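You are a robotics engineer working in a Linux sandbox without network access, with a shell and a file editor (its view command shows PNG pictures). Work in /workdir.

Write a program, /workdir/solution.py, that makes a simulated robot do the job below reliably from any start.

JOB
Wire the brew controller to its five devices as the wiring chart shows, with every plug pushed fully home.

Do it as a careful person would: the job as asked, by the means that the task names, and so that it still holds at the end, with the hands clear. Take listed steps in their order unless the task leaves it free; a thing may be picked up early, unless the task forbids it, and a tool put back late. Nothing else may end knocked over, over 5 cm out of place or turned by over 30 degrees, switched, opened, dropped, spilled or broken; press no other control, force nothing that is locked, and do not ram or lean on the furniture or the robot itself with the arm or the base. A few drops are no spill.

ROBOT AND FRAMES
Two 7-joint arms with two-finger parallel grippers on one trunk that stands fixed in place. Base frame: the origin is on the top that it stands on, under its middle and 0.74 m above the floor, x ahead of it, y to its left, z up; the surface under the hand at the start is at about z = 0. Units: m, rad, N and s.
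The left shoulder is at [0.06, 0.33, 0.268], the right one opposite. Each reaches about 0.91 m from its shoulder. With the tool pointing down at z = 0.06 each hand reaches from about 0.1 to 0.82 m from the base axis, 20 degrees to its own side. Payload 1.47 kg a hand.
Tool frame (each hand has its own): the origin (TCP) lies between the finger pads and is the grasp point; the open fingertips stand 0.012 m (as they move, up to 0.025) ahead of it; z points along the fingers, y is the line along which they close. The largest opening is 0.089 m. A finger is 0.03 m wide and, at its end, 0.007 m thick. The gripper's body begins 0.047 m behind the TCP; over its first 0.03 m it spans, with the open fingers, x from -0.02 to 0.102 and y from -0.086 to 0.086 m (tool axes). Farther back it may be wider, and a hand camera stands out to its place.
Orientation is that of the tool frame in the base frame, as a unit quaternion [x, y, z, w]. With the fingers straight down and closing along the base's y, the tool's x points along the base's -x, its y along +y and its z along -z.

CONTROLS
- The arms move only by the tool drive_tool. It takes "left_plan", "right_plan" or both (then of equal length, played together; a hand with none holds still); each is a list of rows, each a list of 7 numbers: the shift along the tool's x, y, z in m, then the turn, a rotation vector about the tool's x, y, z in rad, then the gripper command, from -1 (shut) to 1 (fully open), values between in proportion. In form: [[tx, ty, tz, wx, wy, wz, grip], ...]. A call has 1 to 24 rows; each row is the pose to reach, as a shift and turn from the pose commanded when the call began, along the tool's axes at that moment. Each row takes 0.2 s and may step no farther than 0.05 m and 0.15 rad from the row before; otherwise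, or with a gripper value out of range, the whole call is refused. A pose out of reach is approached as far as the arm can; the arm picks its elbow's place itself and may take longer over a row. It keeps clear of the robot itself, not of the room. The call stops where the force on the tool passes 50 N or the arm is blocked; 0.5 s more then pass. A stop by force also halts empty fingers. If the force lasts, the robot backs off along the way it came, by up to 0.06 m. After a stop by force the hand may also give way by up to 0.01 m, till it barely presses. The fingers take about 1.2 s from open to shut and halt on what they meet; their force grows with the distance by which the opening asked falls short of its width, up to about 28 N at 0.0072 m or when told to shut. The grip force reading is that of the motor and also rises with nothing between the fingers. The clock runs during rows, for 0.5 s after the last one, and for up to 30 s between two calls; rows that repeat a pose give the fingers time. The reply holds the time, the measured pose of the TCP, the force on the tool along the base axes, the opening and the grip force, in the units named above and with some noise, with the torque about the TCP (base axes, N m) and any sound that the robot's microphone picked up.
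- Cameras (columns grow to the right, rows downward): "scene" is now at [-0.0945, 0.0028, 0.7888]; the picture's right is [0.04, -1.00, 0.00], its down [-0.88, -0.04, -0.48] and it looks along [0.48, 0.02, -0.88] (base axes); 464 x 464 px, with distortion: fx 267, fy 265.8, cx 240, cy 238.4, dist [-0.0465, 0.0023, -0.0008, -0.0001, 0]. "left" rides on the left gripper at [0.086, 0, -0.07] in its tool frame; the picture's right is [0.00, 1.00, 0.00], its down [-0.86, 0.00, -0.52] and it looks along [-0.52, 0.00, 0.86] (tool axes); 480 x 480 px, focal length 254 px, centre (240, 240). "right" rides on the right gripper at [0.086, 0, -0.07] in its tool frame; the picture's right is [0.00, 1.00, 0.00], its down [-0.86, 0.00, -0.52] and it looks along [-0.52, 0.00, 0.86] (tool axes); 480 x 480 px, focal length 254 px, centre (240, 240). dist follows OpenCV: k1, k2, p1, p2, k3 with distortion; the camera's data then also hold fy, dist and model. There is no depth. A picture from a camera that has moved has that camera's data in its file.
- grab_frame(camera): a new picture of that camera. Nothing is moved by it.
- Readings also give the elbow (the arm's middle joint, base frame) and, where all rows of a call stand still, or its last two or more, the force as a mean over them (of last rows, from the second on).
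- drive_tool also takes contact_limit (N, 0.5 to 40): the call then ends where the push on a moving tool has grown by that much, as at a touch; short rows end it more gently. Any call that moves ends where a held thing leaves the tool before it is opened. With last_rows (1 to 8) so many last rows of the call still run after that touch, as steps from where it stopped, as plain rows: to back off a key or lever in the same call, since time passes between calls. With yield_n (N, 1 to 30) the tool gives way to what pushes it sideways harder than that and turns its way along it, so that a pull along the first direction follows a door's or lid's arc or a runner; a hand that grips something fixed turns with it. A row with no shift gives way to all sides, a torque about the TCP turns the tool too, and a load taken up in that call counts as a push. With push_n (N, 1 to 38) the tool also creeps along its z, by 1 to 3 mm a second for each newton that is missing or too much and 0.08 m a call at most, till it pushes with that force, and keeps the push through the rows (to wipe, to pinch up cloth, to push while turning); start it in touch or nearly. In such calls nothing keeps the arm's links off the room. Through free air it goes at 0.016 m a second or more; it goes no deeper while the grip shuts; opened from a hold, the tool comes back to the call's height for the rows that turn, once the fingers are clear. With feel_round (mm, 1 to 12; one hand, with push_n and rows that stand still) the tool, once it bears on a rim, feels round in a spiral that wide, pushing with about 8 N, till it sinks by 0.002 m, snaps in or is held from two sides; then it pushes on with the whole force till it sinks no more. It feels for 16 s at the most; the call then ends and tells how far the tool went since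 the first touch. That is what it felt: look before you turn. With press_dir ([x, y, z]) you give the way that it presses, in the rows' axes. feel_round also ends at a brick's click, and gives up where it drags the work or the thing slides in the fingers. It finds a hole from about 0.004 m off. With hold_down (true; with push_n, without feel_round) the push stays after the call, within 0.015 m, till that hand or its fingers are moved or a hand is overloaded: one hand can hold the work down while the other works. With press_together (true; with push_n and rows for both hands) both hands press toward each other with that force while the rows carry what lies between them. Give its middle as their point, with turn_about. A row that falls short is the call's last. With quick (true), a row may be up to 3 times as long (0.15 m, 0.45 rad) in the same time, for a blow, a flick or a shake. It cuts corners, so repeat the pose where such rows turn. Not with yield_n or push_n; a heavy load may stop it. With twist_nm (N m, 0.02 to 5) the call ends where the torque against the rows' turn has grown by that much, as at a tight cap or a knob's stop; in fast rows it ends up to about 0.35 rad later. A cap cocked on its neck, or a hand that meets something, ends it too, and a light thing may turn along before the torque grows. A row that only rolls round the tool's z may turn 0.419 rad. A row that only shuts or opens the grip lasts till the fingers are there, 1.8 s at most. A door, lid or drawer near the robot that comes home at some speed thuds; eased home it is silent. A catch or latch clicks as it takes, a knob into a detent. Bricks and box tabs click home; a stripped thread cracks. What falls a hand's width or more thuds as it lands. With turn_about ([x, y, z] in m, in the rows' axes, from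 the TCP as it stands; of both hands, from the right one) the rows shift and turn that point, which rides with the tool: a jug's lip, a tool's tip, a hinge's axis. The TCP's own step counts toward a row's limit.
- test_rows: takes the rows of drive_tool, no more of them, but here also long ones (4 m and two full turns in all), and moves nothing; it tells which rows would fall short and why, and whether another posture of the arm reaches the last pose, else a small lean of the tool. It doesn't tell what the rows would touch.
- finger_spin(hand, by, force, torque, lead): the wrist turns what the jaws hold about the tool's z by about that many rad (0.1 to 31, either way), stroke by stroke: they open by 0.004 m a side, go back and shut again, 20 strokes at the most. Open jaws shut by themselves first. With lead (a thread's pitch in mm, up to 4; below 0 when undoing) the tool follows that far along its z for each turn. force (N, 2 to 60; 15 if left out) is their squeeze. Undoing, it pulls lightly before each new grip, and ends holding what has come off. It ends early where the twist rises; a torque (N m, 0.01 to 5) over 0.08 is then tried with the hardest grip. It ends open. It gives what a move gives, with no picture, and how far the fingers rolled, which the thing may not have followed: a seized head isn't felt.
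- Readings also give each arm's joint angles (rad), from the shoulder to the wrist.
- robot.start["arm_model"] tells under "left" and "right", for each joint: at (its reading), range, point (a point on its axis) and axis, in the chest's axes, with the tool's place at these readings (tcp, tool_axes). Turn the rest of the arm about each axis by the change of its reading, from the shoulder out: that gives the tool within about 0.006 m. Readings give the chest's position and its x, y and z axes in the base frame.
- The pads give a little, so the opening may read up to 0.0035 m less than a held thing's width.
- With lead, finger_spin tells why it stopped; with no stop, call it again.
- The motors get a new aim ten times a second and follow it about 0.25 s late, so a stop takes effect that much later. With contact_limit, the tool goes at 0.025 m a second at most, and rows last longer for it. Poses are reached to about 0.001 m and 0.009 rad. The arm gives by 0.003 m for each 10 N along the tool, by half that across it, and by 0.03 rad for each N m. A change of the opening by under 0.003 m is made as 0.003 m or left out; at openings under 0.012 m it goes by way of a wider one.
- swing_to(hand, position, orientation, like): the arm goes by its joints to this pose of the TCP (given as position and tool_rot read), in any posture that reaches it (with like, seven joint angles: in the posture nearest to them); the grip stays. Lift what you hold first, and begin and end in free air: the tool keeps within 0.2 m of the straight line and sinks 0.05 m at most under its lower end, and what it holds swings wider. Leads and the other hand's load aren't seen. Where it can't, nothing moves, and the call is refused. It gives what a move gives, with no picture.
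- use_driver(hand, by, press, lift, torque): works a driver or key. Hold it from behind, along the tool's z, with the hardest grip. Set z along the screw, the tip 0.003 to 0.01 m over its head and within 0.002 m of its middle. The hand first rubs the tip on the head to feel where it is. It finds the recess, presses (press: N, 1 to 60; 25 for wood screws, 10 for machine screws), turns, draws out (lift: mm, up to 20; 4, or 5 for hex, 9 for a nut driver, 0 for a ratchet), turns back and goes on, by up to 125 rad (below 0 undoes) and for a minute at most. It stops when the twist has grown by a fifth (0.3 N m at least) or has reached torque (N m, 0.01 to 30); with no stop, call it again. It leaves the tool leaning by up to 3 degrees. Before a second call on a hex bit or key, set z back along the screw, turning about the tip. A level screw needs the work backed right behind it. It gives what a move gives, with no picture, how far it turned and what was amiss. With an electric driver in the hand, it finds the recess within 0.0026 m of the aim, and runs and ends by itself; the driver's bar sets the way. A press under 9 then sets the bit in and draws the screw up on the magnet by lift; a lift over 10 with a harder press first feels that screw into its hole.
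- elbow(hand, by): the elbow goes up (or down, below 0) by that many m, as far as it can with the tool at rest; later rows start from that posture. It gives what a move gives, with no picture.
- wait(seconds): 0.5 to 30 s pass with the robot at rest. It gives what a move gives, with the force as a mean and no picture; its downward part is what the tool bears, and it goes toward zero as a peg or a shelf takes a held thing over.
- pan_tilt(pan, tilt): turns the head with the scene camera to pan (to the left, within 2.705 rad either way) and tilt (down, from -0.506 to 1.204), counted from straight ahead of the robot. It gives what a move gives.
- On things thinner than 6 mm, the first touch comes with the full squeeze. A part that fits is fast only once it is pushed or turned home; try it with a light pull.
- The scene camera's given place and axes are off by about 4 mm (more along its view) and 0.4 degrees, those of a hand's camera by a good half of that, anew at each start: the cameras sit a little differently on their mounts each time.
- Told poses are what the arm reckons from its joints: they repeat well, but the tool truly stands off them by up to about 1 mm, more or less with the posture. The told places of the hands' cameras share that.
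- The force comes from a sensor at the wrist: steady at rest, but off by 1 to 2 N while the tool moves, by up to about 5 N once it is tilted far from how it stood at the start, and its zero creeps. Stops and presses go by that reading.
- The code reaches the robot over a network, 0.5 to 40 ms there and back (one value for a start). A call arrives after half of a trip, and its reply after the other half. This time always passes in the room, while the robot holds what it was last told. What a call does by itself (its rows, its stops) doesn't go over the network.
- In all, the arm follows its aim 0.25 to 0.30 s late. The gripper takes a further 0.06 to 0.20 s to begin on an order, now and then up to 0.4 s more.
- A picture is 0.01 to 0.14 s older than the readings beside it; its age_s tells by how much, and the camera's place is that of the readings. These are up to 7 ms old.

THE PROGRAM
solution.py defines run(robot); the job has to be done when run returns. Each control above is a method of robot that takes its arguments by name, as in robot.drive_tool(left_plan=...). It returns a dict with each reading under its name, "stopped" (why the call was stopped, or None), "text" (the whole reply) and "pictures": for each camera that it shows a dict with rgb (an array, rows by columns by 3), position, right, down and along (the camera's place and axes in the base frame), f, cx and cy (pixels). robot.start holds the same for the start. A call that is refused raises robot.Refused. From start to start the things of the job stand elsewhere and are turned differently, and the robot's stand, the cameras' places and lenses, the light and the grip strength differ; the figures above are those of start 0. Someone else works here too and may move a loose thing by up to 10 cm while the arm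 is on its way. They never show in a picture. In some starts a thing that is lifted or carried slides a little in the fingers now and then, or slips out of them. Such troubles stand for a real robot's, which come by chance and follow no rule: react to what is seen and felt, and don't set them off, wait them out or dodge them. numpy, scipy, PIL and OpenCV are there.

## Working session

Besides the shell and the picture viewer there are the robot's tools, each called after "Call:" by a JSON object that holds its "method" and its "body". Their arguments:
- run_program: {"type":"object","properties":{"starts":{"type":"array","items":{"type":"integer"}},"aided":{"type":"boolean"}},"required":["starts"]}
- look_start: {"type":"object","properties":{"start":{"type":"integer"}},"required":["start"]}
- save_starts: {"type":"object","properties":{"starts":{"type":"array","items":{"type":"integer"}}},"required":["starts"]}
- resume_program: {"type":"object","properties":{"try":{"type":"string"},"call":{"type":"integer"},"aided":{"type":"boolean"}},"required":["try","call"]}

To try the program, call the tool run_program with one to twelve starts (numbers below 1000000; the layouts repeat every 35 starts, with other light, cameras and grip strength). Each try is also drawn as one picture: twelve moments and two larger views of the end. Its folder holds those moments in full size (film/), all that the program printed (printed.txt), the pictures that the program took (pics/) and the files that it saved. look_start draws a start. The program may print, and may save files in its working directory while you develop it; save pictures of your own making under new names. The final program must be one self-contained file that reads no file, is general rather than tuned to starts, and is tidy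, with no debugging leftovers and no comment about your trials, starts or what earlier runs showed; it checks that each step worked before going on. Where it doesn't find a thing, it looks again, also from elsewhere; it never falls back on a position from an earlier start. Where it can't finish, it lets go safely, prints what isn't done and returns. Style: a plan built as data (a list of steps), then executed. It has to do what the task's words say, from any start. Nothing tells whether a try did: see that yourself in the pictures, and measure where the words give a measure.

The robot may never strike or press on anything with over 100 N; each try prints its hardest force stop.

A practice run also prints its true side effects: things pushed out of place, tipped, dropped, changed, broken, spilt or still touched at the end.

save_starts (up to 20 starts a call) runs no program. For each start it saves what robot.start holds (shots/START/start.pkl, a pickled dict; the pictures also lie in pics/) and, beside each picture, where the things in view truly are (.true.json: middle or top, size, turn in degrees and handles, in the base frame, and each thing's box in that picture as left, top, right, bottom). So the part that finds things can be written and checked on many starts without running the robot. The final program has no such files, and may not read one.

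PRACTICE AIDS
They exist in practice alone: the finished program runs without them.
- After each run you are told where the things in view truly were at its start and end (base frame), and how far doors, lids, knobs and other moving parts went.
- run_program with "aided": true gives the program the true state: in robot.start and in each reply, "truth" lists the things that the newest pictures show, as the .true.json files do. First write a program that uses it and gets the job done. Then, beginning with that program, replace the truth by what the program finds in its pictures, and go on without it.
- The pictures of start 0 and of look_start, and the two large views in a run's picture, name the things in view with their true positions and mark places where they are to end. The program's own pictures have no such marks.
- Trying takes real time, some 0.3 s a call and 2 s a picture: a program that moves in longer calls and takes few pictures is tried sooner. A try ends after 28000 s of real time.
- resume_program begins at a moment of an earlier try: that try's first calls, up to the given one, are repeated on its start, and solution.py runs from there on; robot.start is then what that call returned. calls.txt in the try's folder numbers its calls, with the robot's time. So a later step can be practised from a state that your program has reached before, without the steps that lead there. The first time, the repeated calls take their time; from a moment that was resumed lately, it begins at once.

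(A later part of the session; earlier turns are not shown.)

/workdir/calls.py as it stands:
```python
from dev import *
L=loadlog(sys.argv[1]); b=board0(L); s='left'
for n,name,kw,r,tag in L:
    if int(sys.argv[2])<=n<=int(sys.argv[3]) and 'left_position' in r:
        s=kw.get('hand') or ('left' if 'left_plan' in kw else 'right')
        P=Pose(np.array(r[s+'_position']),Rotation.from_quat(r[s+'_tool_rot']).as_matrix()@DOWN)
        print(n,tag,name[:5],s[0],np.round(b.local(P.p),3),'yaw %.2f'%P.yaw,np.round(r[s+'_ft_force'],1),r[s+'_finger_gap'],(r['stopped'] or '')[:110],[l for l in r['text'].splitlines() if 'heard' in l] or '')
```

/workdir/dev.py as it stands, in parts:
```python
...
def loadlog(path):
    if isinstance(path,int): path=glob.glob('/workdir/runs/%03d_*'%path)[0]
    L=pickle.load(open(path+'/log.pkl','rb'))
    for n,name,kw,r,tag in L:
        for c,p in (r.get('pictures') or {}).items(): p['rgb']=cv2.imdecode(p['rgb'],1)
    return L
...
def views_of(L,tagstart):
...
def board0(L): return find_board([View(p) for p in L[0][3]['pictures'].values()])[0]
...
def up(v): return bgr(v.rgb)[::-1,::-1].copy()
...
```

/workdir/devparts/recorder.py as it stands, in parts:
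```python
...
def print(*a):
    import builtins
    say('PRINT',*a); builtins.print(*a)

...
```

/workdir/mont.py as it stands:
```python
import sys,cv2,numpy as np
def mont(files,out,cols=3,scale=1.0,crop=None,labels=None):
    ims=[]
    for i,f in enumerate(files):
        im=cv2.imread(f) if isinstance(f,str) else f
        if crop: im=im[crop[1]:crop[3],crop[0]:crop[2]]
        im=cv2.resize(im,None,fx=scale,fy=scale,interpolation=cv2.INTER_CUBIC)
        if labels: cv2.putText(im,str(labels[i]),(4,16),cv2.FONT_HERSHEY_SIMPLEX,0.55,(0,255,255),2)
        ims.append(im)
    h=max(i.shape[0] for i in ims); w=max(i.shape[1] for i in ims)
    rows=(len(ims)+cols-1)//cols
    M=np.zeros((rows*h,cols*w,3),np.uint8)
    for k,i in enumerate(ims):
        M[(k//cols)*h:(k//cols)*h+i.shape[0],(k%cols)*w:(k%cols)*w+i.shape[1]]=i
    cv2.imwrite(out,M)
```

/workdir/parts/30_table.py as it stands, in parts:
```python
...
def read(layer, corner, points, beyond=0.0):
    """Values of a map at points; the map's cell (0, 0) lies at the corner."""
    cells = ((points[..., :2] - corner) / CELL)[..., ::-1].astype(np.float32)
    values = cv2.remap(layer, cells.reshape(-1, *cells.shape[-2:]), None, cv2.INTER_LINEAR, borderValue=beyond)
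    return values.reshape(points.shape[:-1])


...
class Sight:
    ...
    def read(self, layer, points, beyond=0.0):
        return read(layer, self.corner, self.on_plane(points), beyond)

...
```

```bash
cd /workdir && python brief.py 030 80 71 86 72 | cut -c1-300; python - <<'E'
from dev import *
L=loadlog('runs/030_start80'); b=board0(L)
for n,name,kw,r,tag in L:
    if r.get('stopped') and 'asked' not in r['stopped'] and 'sank' not in r['stopped']: print(n,tag,name,r['stopped'][:150],{k:v for k,v in kw.items() if 'plan' not in k})
L=loadlog('runs/030_start72')
print([ (t['name'],t['centre'],t.get('yaw'),t.get('tilt')) for t in views_of(L,'survey')[-2].reply['truth'] if t['name']=='yellow plug'])
v=views_of(L,'survey')[-2]
cv2.imwrite('tmp/a.png',cv2.resize(up(v)[190:350,120:400],None,fx=4,fy=4,interpolation=cv2.INTER_CUBIC))
E
```

```text
##### 030_start71
board 0.7208 [0.5147, 0.0509, -0.0001] -0.0005 15 |   .
305 black cPOWER [-0.0417, 0.097] 1.26  | left cost 2.44 mess 0.00 cord 0.054 z 0.001     to [-0.136, 0.027]  
340 black cPOWER [-0.0945, 0.0965] 1.28  | left cost 0.96 mess 0.02 grip -0.043     to None  touch [2.1, -0.0, -0.2] felt [6.7, 0.9, -3.9] pushed [7.3, -0.0, -5.3] [-0.1, 0.3, -0.2] [-38.6, -1.1, 5.7] the plug doesn't go home.
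502 black BATTERY [-0.1067, 0.1053] 1.02  | left cost 1.92 mess 0.09 grip -0.042 tight    to None  the fingers can't get down round the lead.
594 yellow TEMP [-0.1699, -0.2616] -0.48  | right cost 0.77 mess 0.00 grip -0.020     to None  touch [2.2, 0.1, 0.3] felt [8.4, -0.4, 0.5] pushed [14.7, -0.3, 0.5] [0.1, -1.8, 0.1] [-32.9, -0.9, 5.6] ['heard: snap']
657 yellow cTEMP [-0.0968, -0.1481] 0.38  | left cost 2.44 mess 0.29 grip -0.020 tight (0.0, -0.022, 0.013)   to None  
plain 8
##### 030_start72
board 0.702 [0.5147, -0.0507, -0.0] 0.0001 15 |   .
305 blue pH [-0.024, 0.0319] 0.11  unseen ['cPOWER'] | right cost 1.04 mess 0.00 grip -0.020     to None  
476 yellow cTEMP [-0.0375, -0.1817] -0.69  | right cost 2.96 mess 0.00 cord 0.078 z 0.001     to [-0.139, -0.17]  
521 yellow cTEMP [-0.0684, -0.1055] 0.9  | right cost 2.02 mess 0.03 grip -0.043  (0.0, 0.012, 0.013)  pitch -0.50 to None  seen yellow 0.52 tilt 60 err [-1.8, -1.1, -0.2] 17 gap 0 the fingers don't hold the lead as they should.
564 yellow cTEMP [-0.0739, -0.0958] 1.38  | right cost 1.72 mess 0.00 grip -0.020  (0.0, 0.034, 0.013)   to None  seen yellow 0.5 tilt 90 err [-0.8, -0.8, -0.5] 81
plain 8
##### 030_start80
board 0.7095 [0.514, 0.0487, 0.0] -0.001 15 |   .
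42 yellow cTEMP [-0.0772, -0.2379] 0.58  | right cost 2.54 mess 0.00 grip -0.020     to [-0.143, -0.218]  
310 blue cpH [-0.0513, 0.033] 1.1  | left cost 2.67 mess 0.01 cord 0.070 z 0.001     to [-0.126, -0.132]  
341 blue cpH [-0.0946, -0.0453] 1.23  | left cost 1.25 mess 0.11 grip -0.025 tight (0.0, 0.012, 0.013)  pitch -0.34 to None  the plug doesn't go home.
597 black cPOWER [-0.1639, -0.0977] -0.42  | left cost 2.58 mess 0.00 cord 0.070 z 0.001     to [-0.288, -0.041]  seen black 0.47 tilt 90 err [-8.9, -0.7, -0.5] 2
678 black BATTERY [-0.1623, 0.067] 0.15  | left cost 2.40 mess 0.19 grip -0.042 tight    to None  touch [4.1, 1.0, 0.2]  pushed [9.6, 1.5, -3.0] [-0.2, 8.5, 0.2] [-1.6, 1.2, 6.4] the plug doesn't go home. doubt 736 BATTERY not in -> not fully home in ((0.0015000000000000152), (0.7547951844753399)) a
740 black BATTERY [0.0015, 0.2895] -0.0 HALF |  | n0 gap 0.0144   pushed [14.1, 1.8, -0.4] [0.3, 0.6, 0.1] [-19.3, 0.7, 3.5] ['heard: snap']
plain 9
##### 030_start86
board 0.7119 [0.464, 0.0, -0.0] -0.001 15 |   .
555 red cHEAT [-0.0253, 0.2916] 0.3  | left cost 1.41 mess 0.00 grip -0.043  (0.0, -0.012, 0.013)   to None  the fingers can't get down round the lead.
586 red cHEAT [-0.0236, 0.2928] 0.4  | left cost 1.22 mess 0.01 grip -0.042 tight    to None  the fingers can't get down round the lead.
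619 red cHEAT [-0.0234, 0.293] 0.41  | left cost 1.50 mess 0.00 grip -0.042  (0.0, -0.022, 0.013)   to None  the fingers can't get down round the lead.
plain 10
717 push drive_tool stopped in row 1 (left hand): the force on the tool passed its limit at 50 N (the readings are from after the stop); the commanded pose is now the mea {}
720 push drive_tool stopped in row 1 (left hand): the held thing left the tool; the commanded pose is now the measured one {}
[('yellow plug', [0.504, -0.05, 0.042], 3.0, 91), ('yellow plug', [0.504, -0.282, 0.042], -90.0, 90)]
```

View /workdir/tmp/a.png

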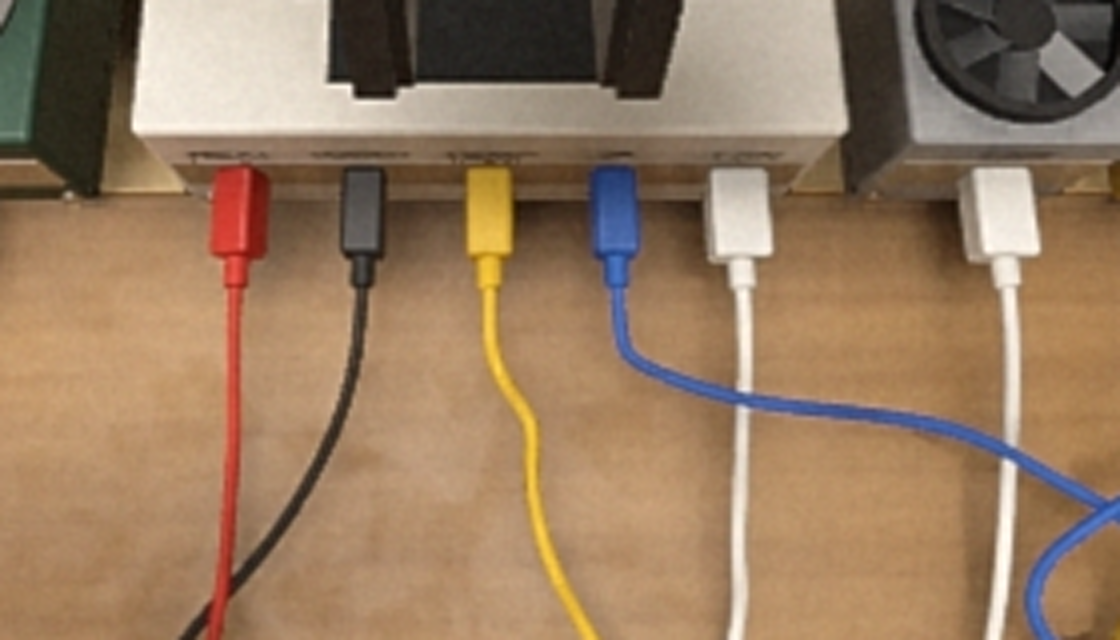

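```bash
cd /workdir && python calls.py runs/030_start80 700 724 | cut -c1-130; python calls.py runs/030_start71 366 386 | cut -c1-130;  python calls.py runs/030_start86 568 574 | cut -c1-130; python calls.py runs/030_start86 600 606 | cut -c1-130; python - <<'E'
import glob,re,collections
st=collections.defaultdict(collections.Counter)
for d in sorted(glob.glob('/workdir/runs/02[5-8]_*')+glob.glob('/workdir/runs/03*')):
    try: t=open(d+'/dev.txt').read()
    except: continue
    for blk in t.split('== ')[1:]:
        ch=[l for l in blk.splitlines() if l.startswith('  choose')]
        if not ch: continue
        c=ch[-1]; m=re.search(r'grip (-[0-9.]+)',c)
        k=('neck' if float(m.group(1))<-0.036 else 'body%.3f'%(round(float(m.group(1))/0.006+1/3)*0.006-0.002)) if m else 'cord'
        k+=' in' if 'to None' in c else ' shift'
        p=[l for l in blk.splitlines() if 'another try' in l]
        st[k][p[0].split(': ',1)[1][:34] if p else 'ok']+=1
for k in sorted(st): print(k,dict(st[k]))
E
```

```text
700 carry drive l [-0.067  0.287  0.064] yaw -0.01 [-0.1  0.  -0.1] 0.007  
701 carry drive l [-0.068  0.286  0.064] yaw 0.00 [-0.1 -0.4  0.2] 0.007  
702 carry drive l [-0.068  0.285  0.064] yaw -0.01 [0.  0.1 0.1] 0.007  
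704 push drive l [-0.055  0.287  0.064] yaw 0.00 [ 2.5  0.3 -0.4] 0.0066 stopped in row 7 (left hand): the force on the tool chang
705 push drive l [-0.055  0.286  0.064] yaw -0.00 [-2.1  2.   1. ] 0.0066  
706 push drive l [-0.055  0.287  0.064] yaw -0.00 [-2.9  0.8  0.1] 0.0066  
707 push drive l [-0.054  0.287  0.063] yaw -0.00 [-7.   0.8  0.9] 0.0066  
708 push drive l [-0.054  0.287  0.062] yaw -0.00 [-10.7   1.    1.7] 0.0062  
709 push drive l [-0.054  0.286  0.061] yaw -0.00 [-15.    1.6   2.5] 0.0062  
710 push drive l [-0.054  0.286  0.06 ] yaw -0.00 [-16.5   1.6   2.2] 0.0062  
711 push drive l [-0.053  0.286  0.06 ] yaw 0.01 [-19.5   1.6   1.9] 0.0062  
712 push drive l [-0.051  0.287  0.062] yaw -0.01 [-20.7   0.4   1.7] 0.0055  
713 push drive l [-0.051  0.286  0.061] yaw 0.00 [-23.6  -0.6   2.1] 0.0055  
714 push drive l [-0.05   0.287  0.062] yaw -0.00 [-27.8   0.9   3. ] 0.0055  
715 push drive l [-0.049  0.287  0.064] yaw -0.00 [-29.    0.5   2. ] 0.0055  
716 push drive l [-0.048  0.287  0.064] yaw -0.00 [-34.7   1.6   5.2] 0.0055  
717 push drive l [-0.045  0.288  0.069] yaw 0.00 [-1.6  1.3  6.5] 0.0 stopped in row 1 (left hand): the force on the tool passed i
718 push drive l [-0.045  0.288  0.069] yaw 0.00 [0.7 0.9 3.3] 0.0  
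719 push drive l [-0.046  0.288  0.069] yaw 0.00 [1.2 0.9 2.7] 0.0  
720 push drive l [-0.047  0.288  0.069] yaw 0.00 [-0.3  0.4  2.8] 0.0 stopped in row 1 (left hand): the held thing left the tool; 
721 push drive l [-0.047  0.288  0.069] yaw 0.00 [0.2 0.2 1. ] 0.0  
722 push drive l [-0.067  0.288  0.069] yaw 0.00 [0.1 0.2 0.1] 0.0  
723 letgo drive l [-0.067  0.288  0.069] yaw 0.00 [-0.1  0.7  0.1] 0.0218  
724 letgo drive l [-0.067  0.288  0.27 ] yaw 0.00 [0.  0.5 0. ] 0.0218  
366 push drive l [-0.052  0.037  0.062] yaw -0.00 [ 0.5 -1.1  0.1] 0.0072 stopped in row 7 (left hand): the force on the tool chan
367 push drive l [-0.047  0.039  0.059] yaw -0.01 [-6.1 -9.3  0.3] 0.0072  
368 push drive l [-0.048  0.039  0.059] yaw -0.00 [-8.6 -8.2  1.9] 0.0072  
369 push drive l [-0.048  0.039  0.059] yaw 0.00 [-13.4  -6.1   4.4] 0.0072  
370 push drive l [-0.047  0.039  0.059] yaw -0.00 [-17.2  -4.7   4.7] 0.0072  
371 push drive l [-0.047  0.039  0.058] yaw -0.00 [-21.8  -3.    7. ] 0.0072  
372 push drive l [-0.047  0.039  0.058] yaw 0.00 [-23.7  -1.8   6.9] 0.0072  
373 push drive l [-0.047  0.038  0.058] yaw -0.00 [-26.5  -2.    6.8] 0.0072  
374 push drive l [-0.047  0.038  0.058] yaw -0.00 [-29.9  -0.9   7.2] 0.0072  
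375 push drive l [-0.047  0.038  0.058] yaw 0.00 [-33.3  -1.1   7.2] 0.0072  
376 push drive l [-0.047  0.038  0.058] yaw -0.00 [-35.9  -1.1   6.9] 0.0068  
377 push drive l [-0.047  0.038  0.058] yaw -0.00 [-38.5  -1.1   6.6] 0.0068  
378 push drive l [-0.047  0.038  0.06 ] yaw 0.00 [-20.5  -3.5  -1.1] 0.0072  
379 push drive l [-0.047  0.038  0.06 ] yaw 0.01 [-14.1  -2.7  -2.6] 0.0072  
380 push drive l [-0.047  0.037  0.06 ] yaw 0.01 [-9.8 -2.6 -2.8] 0.0072  
381 push drive l [-0.047  0.037  0.06 ] yaw 0.01 [-5.9 -2.2 -2. ] 0.0072  
382 push drive l [-0.062  0.038  0.064] yaw 0.02 [ 0.2 -0.2  0.9] 0.0072  
383 push drive l [-0.062  0.038  0.09 ] yaw 0.02 [ 0.  -0.6  0.6] 0.0068  
384 lay drive l [-0.096  0.045  0.09 ] yaw 1.31 [ 0.3 -0.2  1. ] 0.0068  
385 lay drive l [-0.095  0.045  0.032] yaw 1.32 [-1.  -1.6  4.5] 0.0068  
386 letgo drive l [-0.096  0.046  0.03 ] yaw 1.32 [-0.1 -0.2  1.2] 0.022  
568 take drive l [-0.067  0.266  0.11 ] yaw 0.32 [-0.1  0.4  0.5] 0.018  
569 take drive l [-0.067  0.266  0.11 ] yaw 0.32 [0.1 0.4 0.7] 0.018  
570 take drive l [-0.068  0.266  0.04 ] yaw 0.32 [-0.3 -0.2  1.3] 0.018  
571 take drive l [-0.07   0.276  0.043] yaw 0.32 [ 1.7 -2.4  1.5] 0.0175  
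572 take drive l [-0.071  0.278  0.038] yaw 0.32 [ 1.  -1.9  1.7] 0.0175 stopped in row 2 (left hand): the force on the tool chang
573 take drive l [-0.072  0.277  0.039] yaw 0.32 [ 1.1 -1.5  1.7] 0.0175  
574 letgo drive l [-0.072  0.278  0.04 ] yaw 0.32 [ 1.3 -1.5  1.5] 0.0211  
600 side red drive l [-0.07   0.275  0.151] yaw 0.40 [-0.3  0.4  0.5] 0.0127  
602 take drive l [-0.071  0.274  0.109] yaw 0.39 [-0.1  0.2  0.4] 0.0127  
603 take drive l [-0.07   0.274  0.11 ] yaw 0.39 [0.  0.6 0.2] 0.0127  
604 take drive l [-0.071  0.274  0.11 ] yaw 0.39 [0.1 0.5 0.2] 0.0127  
605 take drive l [-0.069  0.274  0.038] yaw 0.39 [-0.3  0.3  1.3] 0.0125 stopped in row 11 (left hand): the force on the tool chan
606 take drive l [-0.069  0.274  0.039] yaw 0.39 [-0.5  0.4  0.7] 0.0127  
body-0.020 in {'ok': 275, "the plug doesn't go home.": 1, 'the pictures disagree on where to ': 1, "the fingers can't get down round t": 3, 'it found no way there; nothing mov': 2}
body-0.020 shift {'ok': 4}
body-0.026 in {'ok': 17, 'another cord may still lie on the ': 2, "the fingers can't get down round t": 2, "the plug doesn't go home.": 1}
body-0.032 in {'ok': 11, "the fingers don't hold the lead as": 1}
cord shift {'ok': 23, 'the plug is no longer where it was': 3}
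neck in {'ok': 24, 'the pictures disagree on where to ': 14, "the plug doesn't go home.": 4, "the fingers can't get down round t": 5, "the fingers don't hold the lead as": 1}
```

```bash
cd /workdir && ls && ls parts && wc -l parts/* && cat build.sh
```

```text
__pycache__
base.py
boards.pkl
brief.py
build.sh
calls.py
chk.py
dev.py
devparts
e1.py
e2.py
e3.py
e4.py
e5.py
e61.py
edit.py
geo.py
kin.py
maps.py
mkresume.sh
mont.py
old
parts
pics
pics.py
runs
shots
solution.py
start0
t1.py
t10.py
t11.py
t12.py
t13.py
t14.py
t15.py
t16.py
t17.py
t18.py
t19.py
t2.py
t20.py
t21.py
t22.py
t23.py
t24.py
t25.py
t26.py
t3.py
t30.py
t31.py
t32.py
t4.py
t40.py
t41.py
t42.py
t43.py
t44.py
t45.py
t46.py
t47.py
t48.py
t49.py
t5.py
t50.py
t51.py
t6.py
t60.py
t61.py
t62.py
t63.py
t64.py
t65.py
t66.py
t67.py
t68.py
t69.py
t7.py
t70.py
t8.py
t9.py
tmp
00_head.py
05_data.py
10_geometry.py
20_board.py
25_holes.py
30_table.py
40_holds.py
50_chain.py
55_arm.py
70_job.py
   17 parts/00_head.py
   91 parts/05_data.py
  130 parts/10_geometry.py
   60 parts/20_board.py
   47 parts/25_holes.py
  270 parts/30_table.py
  252 parts/40_holds.py
  125 parts/50_chain.py
  156 parts/55_arm.py
  448 parts/70_job.py
 1596 total
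#!/bin/bash
# build.sh [experiment.py]  : dev build with recorder;  build.sh final : clean build
cd /workdir
if [ "$1" = final ]; then cat parts/*.py | grep -v '# DEV$' > solution.py
else cat parts/*.py devparts/recorder.py $@ > solution.py; echo -e "\nrun = recorded(run)" >> solution.py; fi
python -m py_compile solution.py && wc -l solution.py
```

```bash
cd /workdir && cat parts/00_head.py parts/05_data.py parts/55_arm.py
```

```text
"""Wires the brew controller to its five devices, one plug after the other.

The board that carries the devices is found in the pictures, and the sockets' holes fix its place and the
hand cameras' mounts. The plan is a list of steps, a plug and a socket each. Before each step the hands look
the table and the sockets over, and the steps that are left are put in the order that buries the fewest plugs
under cords. A plug that can't be taken cleanly where it lies is first shifted to a free place. A plug counts
as home once it has snapped in under a firm push and a picture shows it up against its socket.
"""
from dataclasses import dataclass, field, replace
from functools import lru_cache

import cv2
import numpy as np
from scipy import ndimage
from scipy.optimize import least_squares
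from scipy.spatial.transform import Rotation

# ---------------------------------------------------------------- the things of the job
# Lengths are in metres. The board's frame stands on the table below the middle of the controller's face,
# with x into the face and y to the left.

# The wiring chart: each lead with its two sockets, the left one first.
WIRING = {
    "red": ("HEATER", "controller HEAT"),
    "black": ("BATTERY", "controller POWER"),
    "yellow": ("controller TEMP", "TEMP"),
    "blue": ("controller pH", "pH"),
    "white": ("controller FAN", "FAN"),
}
# Each socket's place along the board, and the kind of plug that it takes.
SOCKETS = {
    "BATTERY": (0.290, "barrel"), "HEATER": (0.178, "barrel"),
    "controller HEAT": (0.074, "barrel"), "controller POWER": (0.037, "barrel"),
    "controller TEMP": (0.0, "jack"), "controller pH": (-0.037, "jack"), "controller FAN": (-0.074, "usb"),
    "FAN": (-0.152, "usb"), "TEMP": (-0.232, "jack"), "pH": (-0.302, "jack"),
}
SOCKET_Z = 0.0415


@dataclass(frozen=True)
class Kind:
    """A kind of plug: the body's width, the metal tip's length and width, the socket's hole."""
    width: float
    tip: float
    tip_width: float
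    hole: tuple
    flat: bool = False


KINDS = {
    "barrel": Kind(0.013, 0.011, 0.0055, (0.0063, 0.0063)),
    "jack": Kind(0.013, 0.015, 0.0035, (0.0044, 0.0044)),
    "usb": Kind(0.017, 0.011, 0.012, (0.0135, 0.0056), flat=True),
}


def kind_of(colour):
    return KINDS[SOCKETS[WIRING[colour][0]][1]]


BODY, NECK, CORD_LENGTH = 0.025, 0.010, 0.41
PLUG_Z, NECK_WIDTH, CORD_WIDTH = 0.0065, 0.007, 0.005
# How far a lying plug's nose dips, by the height of its cord just behind the neck.
NOSE_DIP = ([0.0085, 0.009, 0.026, 0.037, 0.05], [0.0, 0.07, 0.38, 0.58, 0.8])

# What the hands keep off, in the board's frame: x from, x to, y from, y to, top.
WALL_Y, BELLS_Y = -0.555, 0.372
PLATE = (0.0, 0.11, -0.34, 0.335, 0.073)
FIXTURES = [
    PLATE,
    (0.018, 0.038, -0.24, -0.224, 0.135),  # the TEMP probe
    (0.018, 0.038, -0.31, -0.294, 0.14),   # the pH probe
    (0.11, 0.5, -0.6, 0.6, 0.09),          # the chart, which leans back
    (0.16, 0.5, -0.6, 0.6, 0.3),
    (-0.5, -0.045, BELLS_Y, 0.5, 0.04),    # bells and lids
    (-0.5, 0.5, 0.5, 1.0, 0.3),            # taller things beside them
    (-1.0, 1.0, -1.0, WALL_Y, 2.0),
]
# The height that a swinging hand keeps, over the board's x.
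SKYLINE = ([-0.02, 0.02, 0.07, 0.1, 0.24, 0.25], [0.07, 0.17, 0.17, 0.3, 0.3, 2.0])

# ---------------------------------------------------------------- the robot

WIDEST, FINGERTIP = 0.089, 0.0254
FINGER_ROW = 258  # a hand's picture shows no finger above this row
HAND_CORNERS = [(0, 0.05, -0.02), (0, -0.05, -0.02), (-0.11, 0, 0.05), (0.02, 0.086, 0.047), (0.02, -0.086, 0.047)]
# Undersides of the hand above its fingers: x from, x to, half width, height over the TCP.
HAND_PARTS = [(-0.008, 0.008, 0.045, 0.02), (-0.008, 0.008, 0.063, 0.033), (-0.03, 0.025, 0.054, 0.048),
              (-0.113, -0.03, 0.025, 0.065), (-0.037, 0.037, 0.054, 0.08), (0.03, 0.057, 0.025, 0.08)]
REST = {"left": [-0.35, -0.45, 0.1, 2.0, 0.05, 1.6, -2.6], "right": [-0.15, -0.45, 0.2, 2.0, 0.1, 1.6, -2.6]}
RAISED = [0.1, -0.4, 0.5, 2.1]
SHOULDER, FOLDED = (0.06, 0.33), 0.228  # an arm is folded right up when its hand is this near its shoulder
FARTHEST_ACROSS = 0.165  # a hand that goes farther past the robot's middle meets the other, resting hand

# Where the TCP is when the fingers have a plug's body or neck, from the body's front, and what speaks against each.
GRIPS = {-0.020: 0.0, -0.026: 0.15, -0.032: 0.4, -0.0425: 0.8}
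# How much wider than a thing the fingers come down round it.
PLAYS = {0.011: 0.0, 0.006: 0.2}
# Where the fingers may come down, from the hold: they sweep raised cords aside, or comb low ones off the plug.
ENTRIES = {(0.0, 0.0, 0.0): 0.0,
           **{(0.0, y, 0.013): 0.25 + 12 * abs(y) for y in (-0.034, -0.022, -0.012, 0.012, 0.022, 0.034)},
           **{(x, 0.0, 0.013): 0.3 + 12 * abs(x) for x in (-0.04, -0.02, 0.02, 0.04)},
           **{(x, 0.0, 0.0): 0.9 + 15 * abs(x) for x in (-0.03, -0.015, 0.015, 0.03)}}
CARRY_Z, SWING_Z, CLEAR_Z = 0.09, 0.18, 0.27
FIRM_PUSH, HARDEST_PUSH = 18.0, 38.0
LEAST_BODY = 0.0117  # fingers that close farther than this hold a neck or a cord
MOST_TRIES, MOST_PULLS = 12, 2

# ---------------------------------------------------------------- moving an arm

class Setback(Exception):
    """A step went wrong and has to be tried anew."""


class Arm:
    """One arm with its latest readings; its poses are in the base frame."""

    def __init__(self, robot, side):
        self.robot, self.side = robot, side
        self.chain = Chain(robot.start, side)
        self.rest = np.array(REST[side])
        self.mount = np.zeros(6)
        self.opening, self.closed_on = WIDEST, 0.0
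        self.heard, self.balked = [], []
        self.take(robot.start)
        self.unloaded = self.force

    @property
    def holding(self):
        return self.opening == 0 and self.gap > 0.002

    def take(self, reply):
        """Keeps the readings of a reply and tells why the call was stopped, if it was."""
        def reading(name):
            return np.array(reply[f"{self.side}_{name}"], float)

        self.pose = Pose(reading("position"), Rotation.from_quat(reading("tool_rot")).as_matrix() @ DOWN)
        self.force, self.torque = reading("ft_force"), reading("torque")
        self.gap, self.joints = float(reading("finger_gap")), reading("joint angles")
        self.heard += [line for line in reply["text"].splitlines() if "heard" in line]
        return reply["stopped"]

    def call(self, control, **arguments):
        try:
            return self.take(control(**arguments))
        except self.robot.Refused as refusal:
            raise Setback(str(refusal)) from None

    def look(self):
        reply = self.robot.grab_frame(camera=self.side)
        return View(reply["pictures"][self.side], self.side, self.mount)

    def drive(self, poses, **options):
        grip = float(np.clip(2 * self.opening / WIDEST - 1, -1, 1))
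        far, angle = self.pose.distance(poses[0])
        lead_in = np.linspace(0, 1, 2 + int(max(far / 0.04, angle / 0.12)))[1:-1]
        steps = [self.pose.inverse() @ pose for pose in [self.pose.towards(poses[0], s) for s in lead_in] + poses]
        rows = [[*(DOWN @ step.p).tolist(), *(DOWN @ rotvec(step.rot)).tolist(), grip] for step in steps]
        return self.call(self.robot.drive_tool, **{f"{self.side}_plan": rows}, **options)

    def glide(self, goal, speed=0.15, **options):
        """A straight move that starts and ends gently; tells why it was stopped, if it was."""
        far, angle = self.pose.distance(goal)
        rows = max(far / (0.2 * speed), angle / 0.09)
        calls = 1 + int(rows / 22)
        shares = np.linspace(0, 1, 2 + int(rows / calls))[1:]
        for left in range(calls, 0, -1):
            stop = self.drive([self.pose.towards(goal, s * s * (3 - 2 * s) / left) for s in shares], **options)
            if stop:
                return stop
        return None

    def move(self, goal, speed=0.15, within=0.003):
        """Goes through free air and corrects what is left over."""
        for _ in range(4):
            if self.glide(goal, speed):
                raise Setback("the hand met something on its way")
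            far, angle = self.pose.distance(goal)
            if far < within and angle < 10 * within:
                return
        if far > within + 0.003 or angle > 0.04:
            raise Setback("the hand falls short of its goal")

    def creep(self, goal, limit=5.0):
        """Goes slowly where something may be in the way; tells whether it got there without a lasting load."""
        for _ in range(3):
            if not self.glide(goal, 0.08, contact_limit=limit) or np.linalg.norm(self.force - self.unloaded) > 1.6:
                break
        return self.pose.distance(goal)[0] < 0.005

    def fingers(self, opening):
        self.opening = opening
        self.drive([self.pose] * 2)
        self.closed_on = self.gap

    def swing(self, goal):
        """Goes by the joints to a posture, in parts so short that the way is the foreseen one."""
        for q in np.linspace(self.joints, goal, 2 + int(np.abs(goal - self.joints).max() / 1.3))[1:]:
            pose = self.chain.forward(q)[0]
            if self.call(self.robot.swing_to, hand=self.side, position=pose.p.tolist(), like=q.tolist(),
                         orientation=Rotation.from_matrix(pose.rot @ DOWN).as_quat().tolist()):
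                raise Setback("the arm met something in a swing")
        self.unloaded = self.force

    def route(self, goal, board):
        """Postures that lead clear of the room to the given one, or None."""
        def raised(q):
            return np.r_[RAISED, q[4], np.copysign(1.3, q[5]), q[6]]

        tucked = self.joints + (-0.5, 0, 0.5, 0, 0, 0, 0)
        for first in ([], [tucked], [raised(self.joints)]):
            for last in ([goal], [raised(goal), goal]):
                if self.chain.swings_clear([self.joints, *first, *last], board):
                    return first + last
        return None

    def best_route(self, poses, board):
        """The easiest way to the first pose from which straight moves lead through the others, and its cost."""
        options = [(self.chain.strain(self.chain.trace(q, poses[1:]), board) + 0.03 * np.abs(q - self.joints).sum()
                    + 2 * sum(np.abs(q - balked).max() < 0.8 for balked in self.balked), q)
                   for q in self.chain.postures(poses[0])]
        for cost, q in sorted(options, key=lambda option: option[0]):
            route = self.route(q, board) if cost < np.inf else None
            if route:
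                return cost, route
        return np.inf, None

    def follow(self, route):
        if route is None:
            raise Setback("there is no clear way for the arm")
        try:
            for q in route:
                self.swing(q)
        except Setback:
            self.balked.append(route[-1])
            raise

    def rise(self, board, height=SWING_Z, attempts=10):
        """Goes straight up, and works free of whatever holds the arm back."""
        for attempt in range(attempts):
            if self.pose.p[2] > height - 0.01:
                return
            stop = self.glide(self.pose.at_height(height), 0.1, contact_limit=4 + attempt // 3)
            if not stop:
                return
            if "blocked" in stop:
                self.call(self.robot.elbow, hand=self.side, by=0.05)
            self.give_way(board)
        raise Setback("the hand can't rise")

    def give_way(self, board):
        """Follows the pull of a cord that has come taut round the fingers, or backs off what they rub on."""
        hand, pull = board.inverse() @ self.pose, (self.force - self.unloaded) @ board.rot
        say('  snag', self.robot.n, hand.p, pull)  # DEV
        goal = hand.shifted(0.04 * pull / max(np.linalg.norm(pull), 3.0))
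        goal.p[0] = min(goal.p[0], max(hand.p[0], -0.055))
        goal.p[2] = max(goal.p[2], np.clip(hand.p[2], 0.045, 0.11))
        self.glide(board @ goal, 0.08, contact_limit=8)

    def retire(self, board):
        if np.abs(self.joints - self.rest).max() > 0.15:
            self.rise(board)
            self.follow(self.route(self.rest, board))
```

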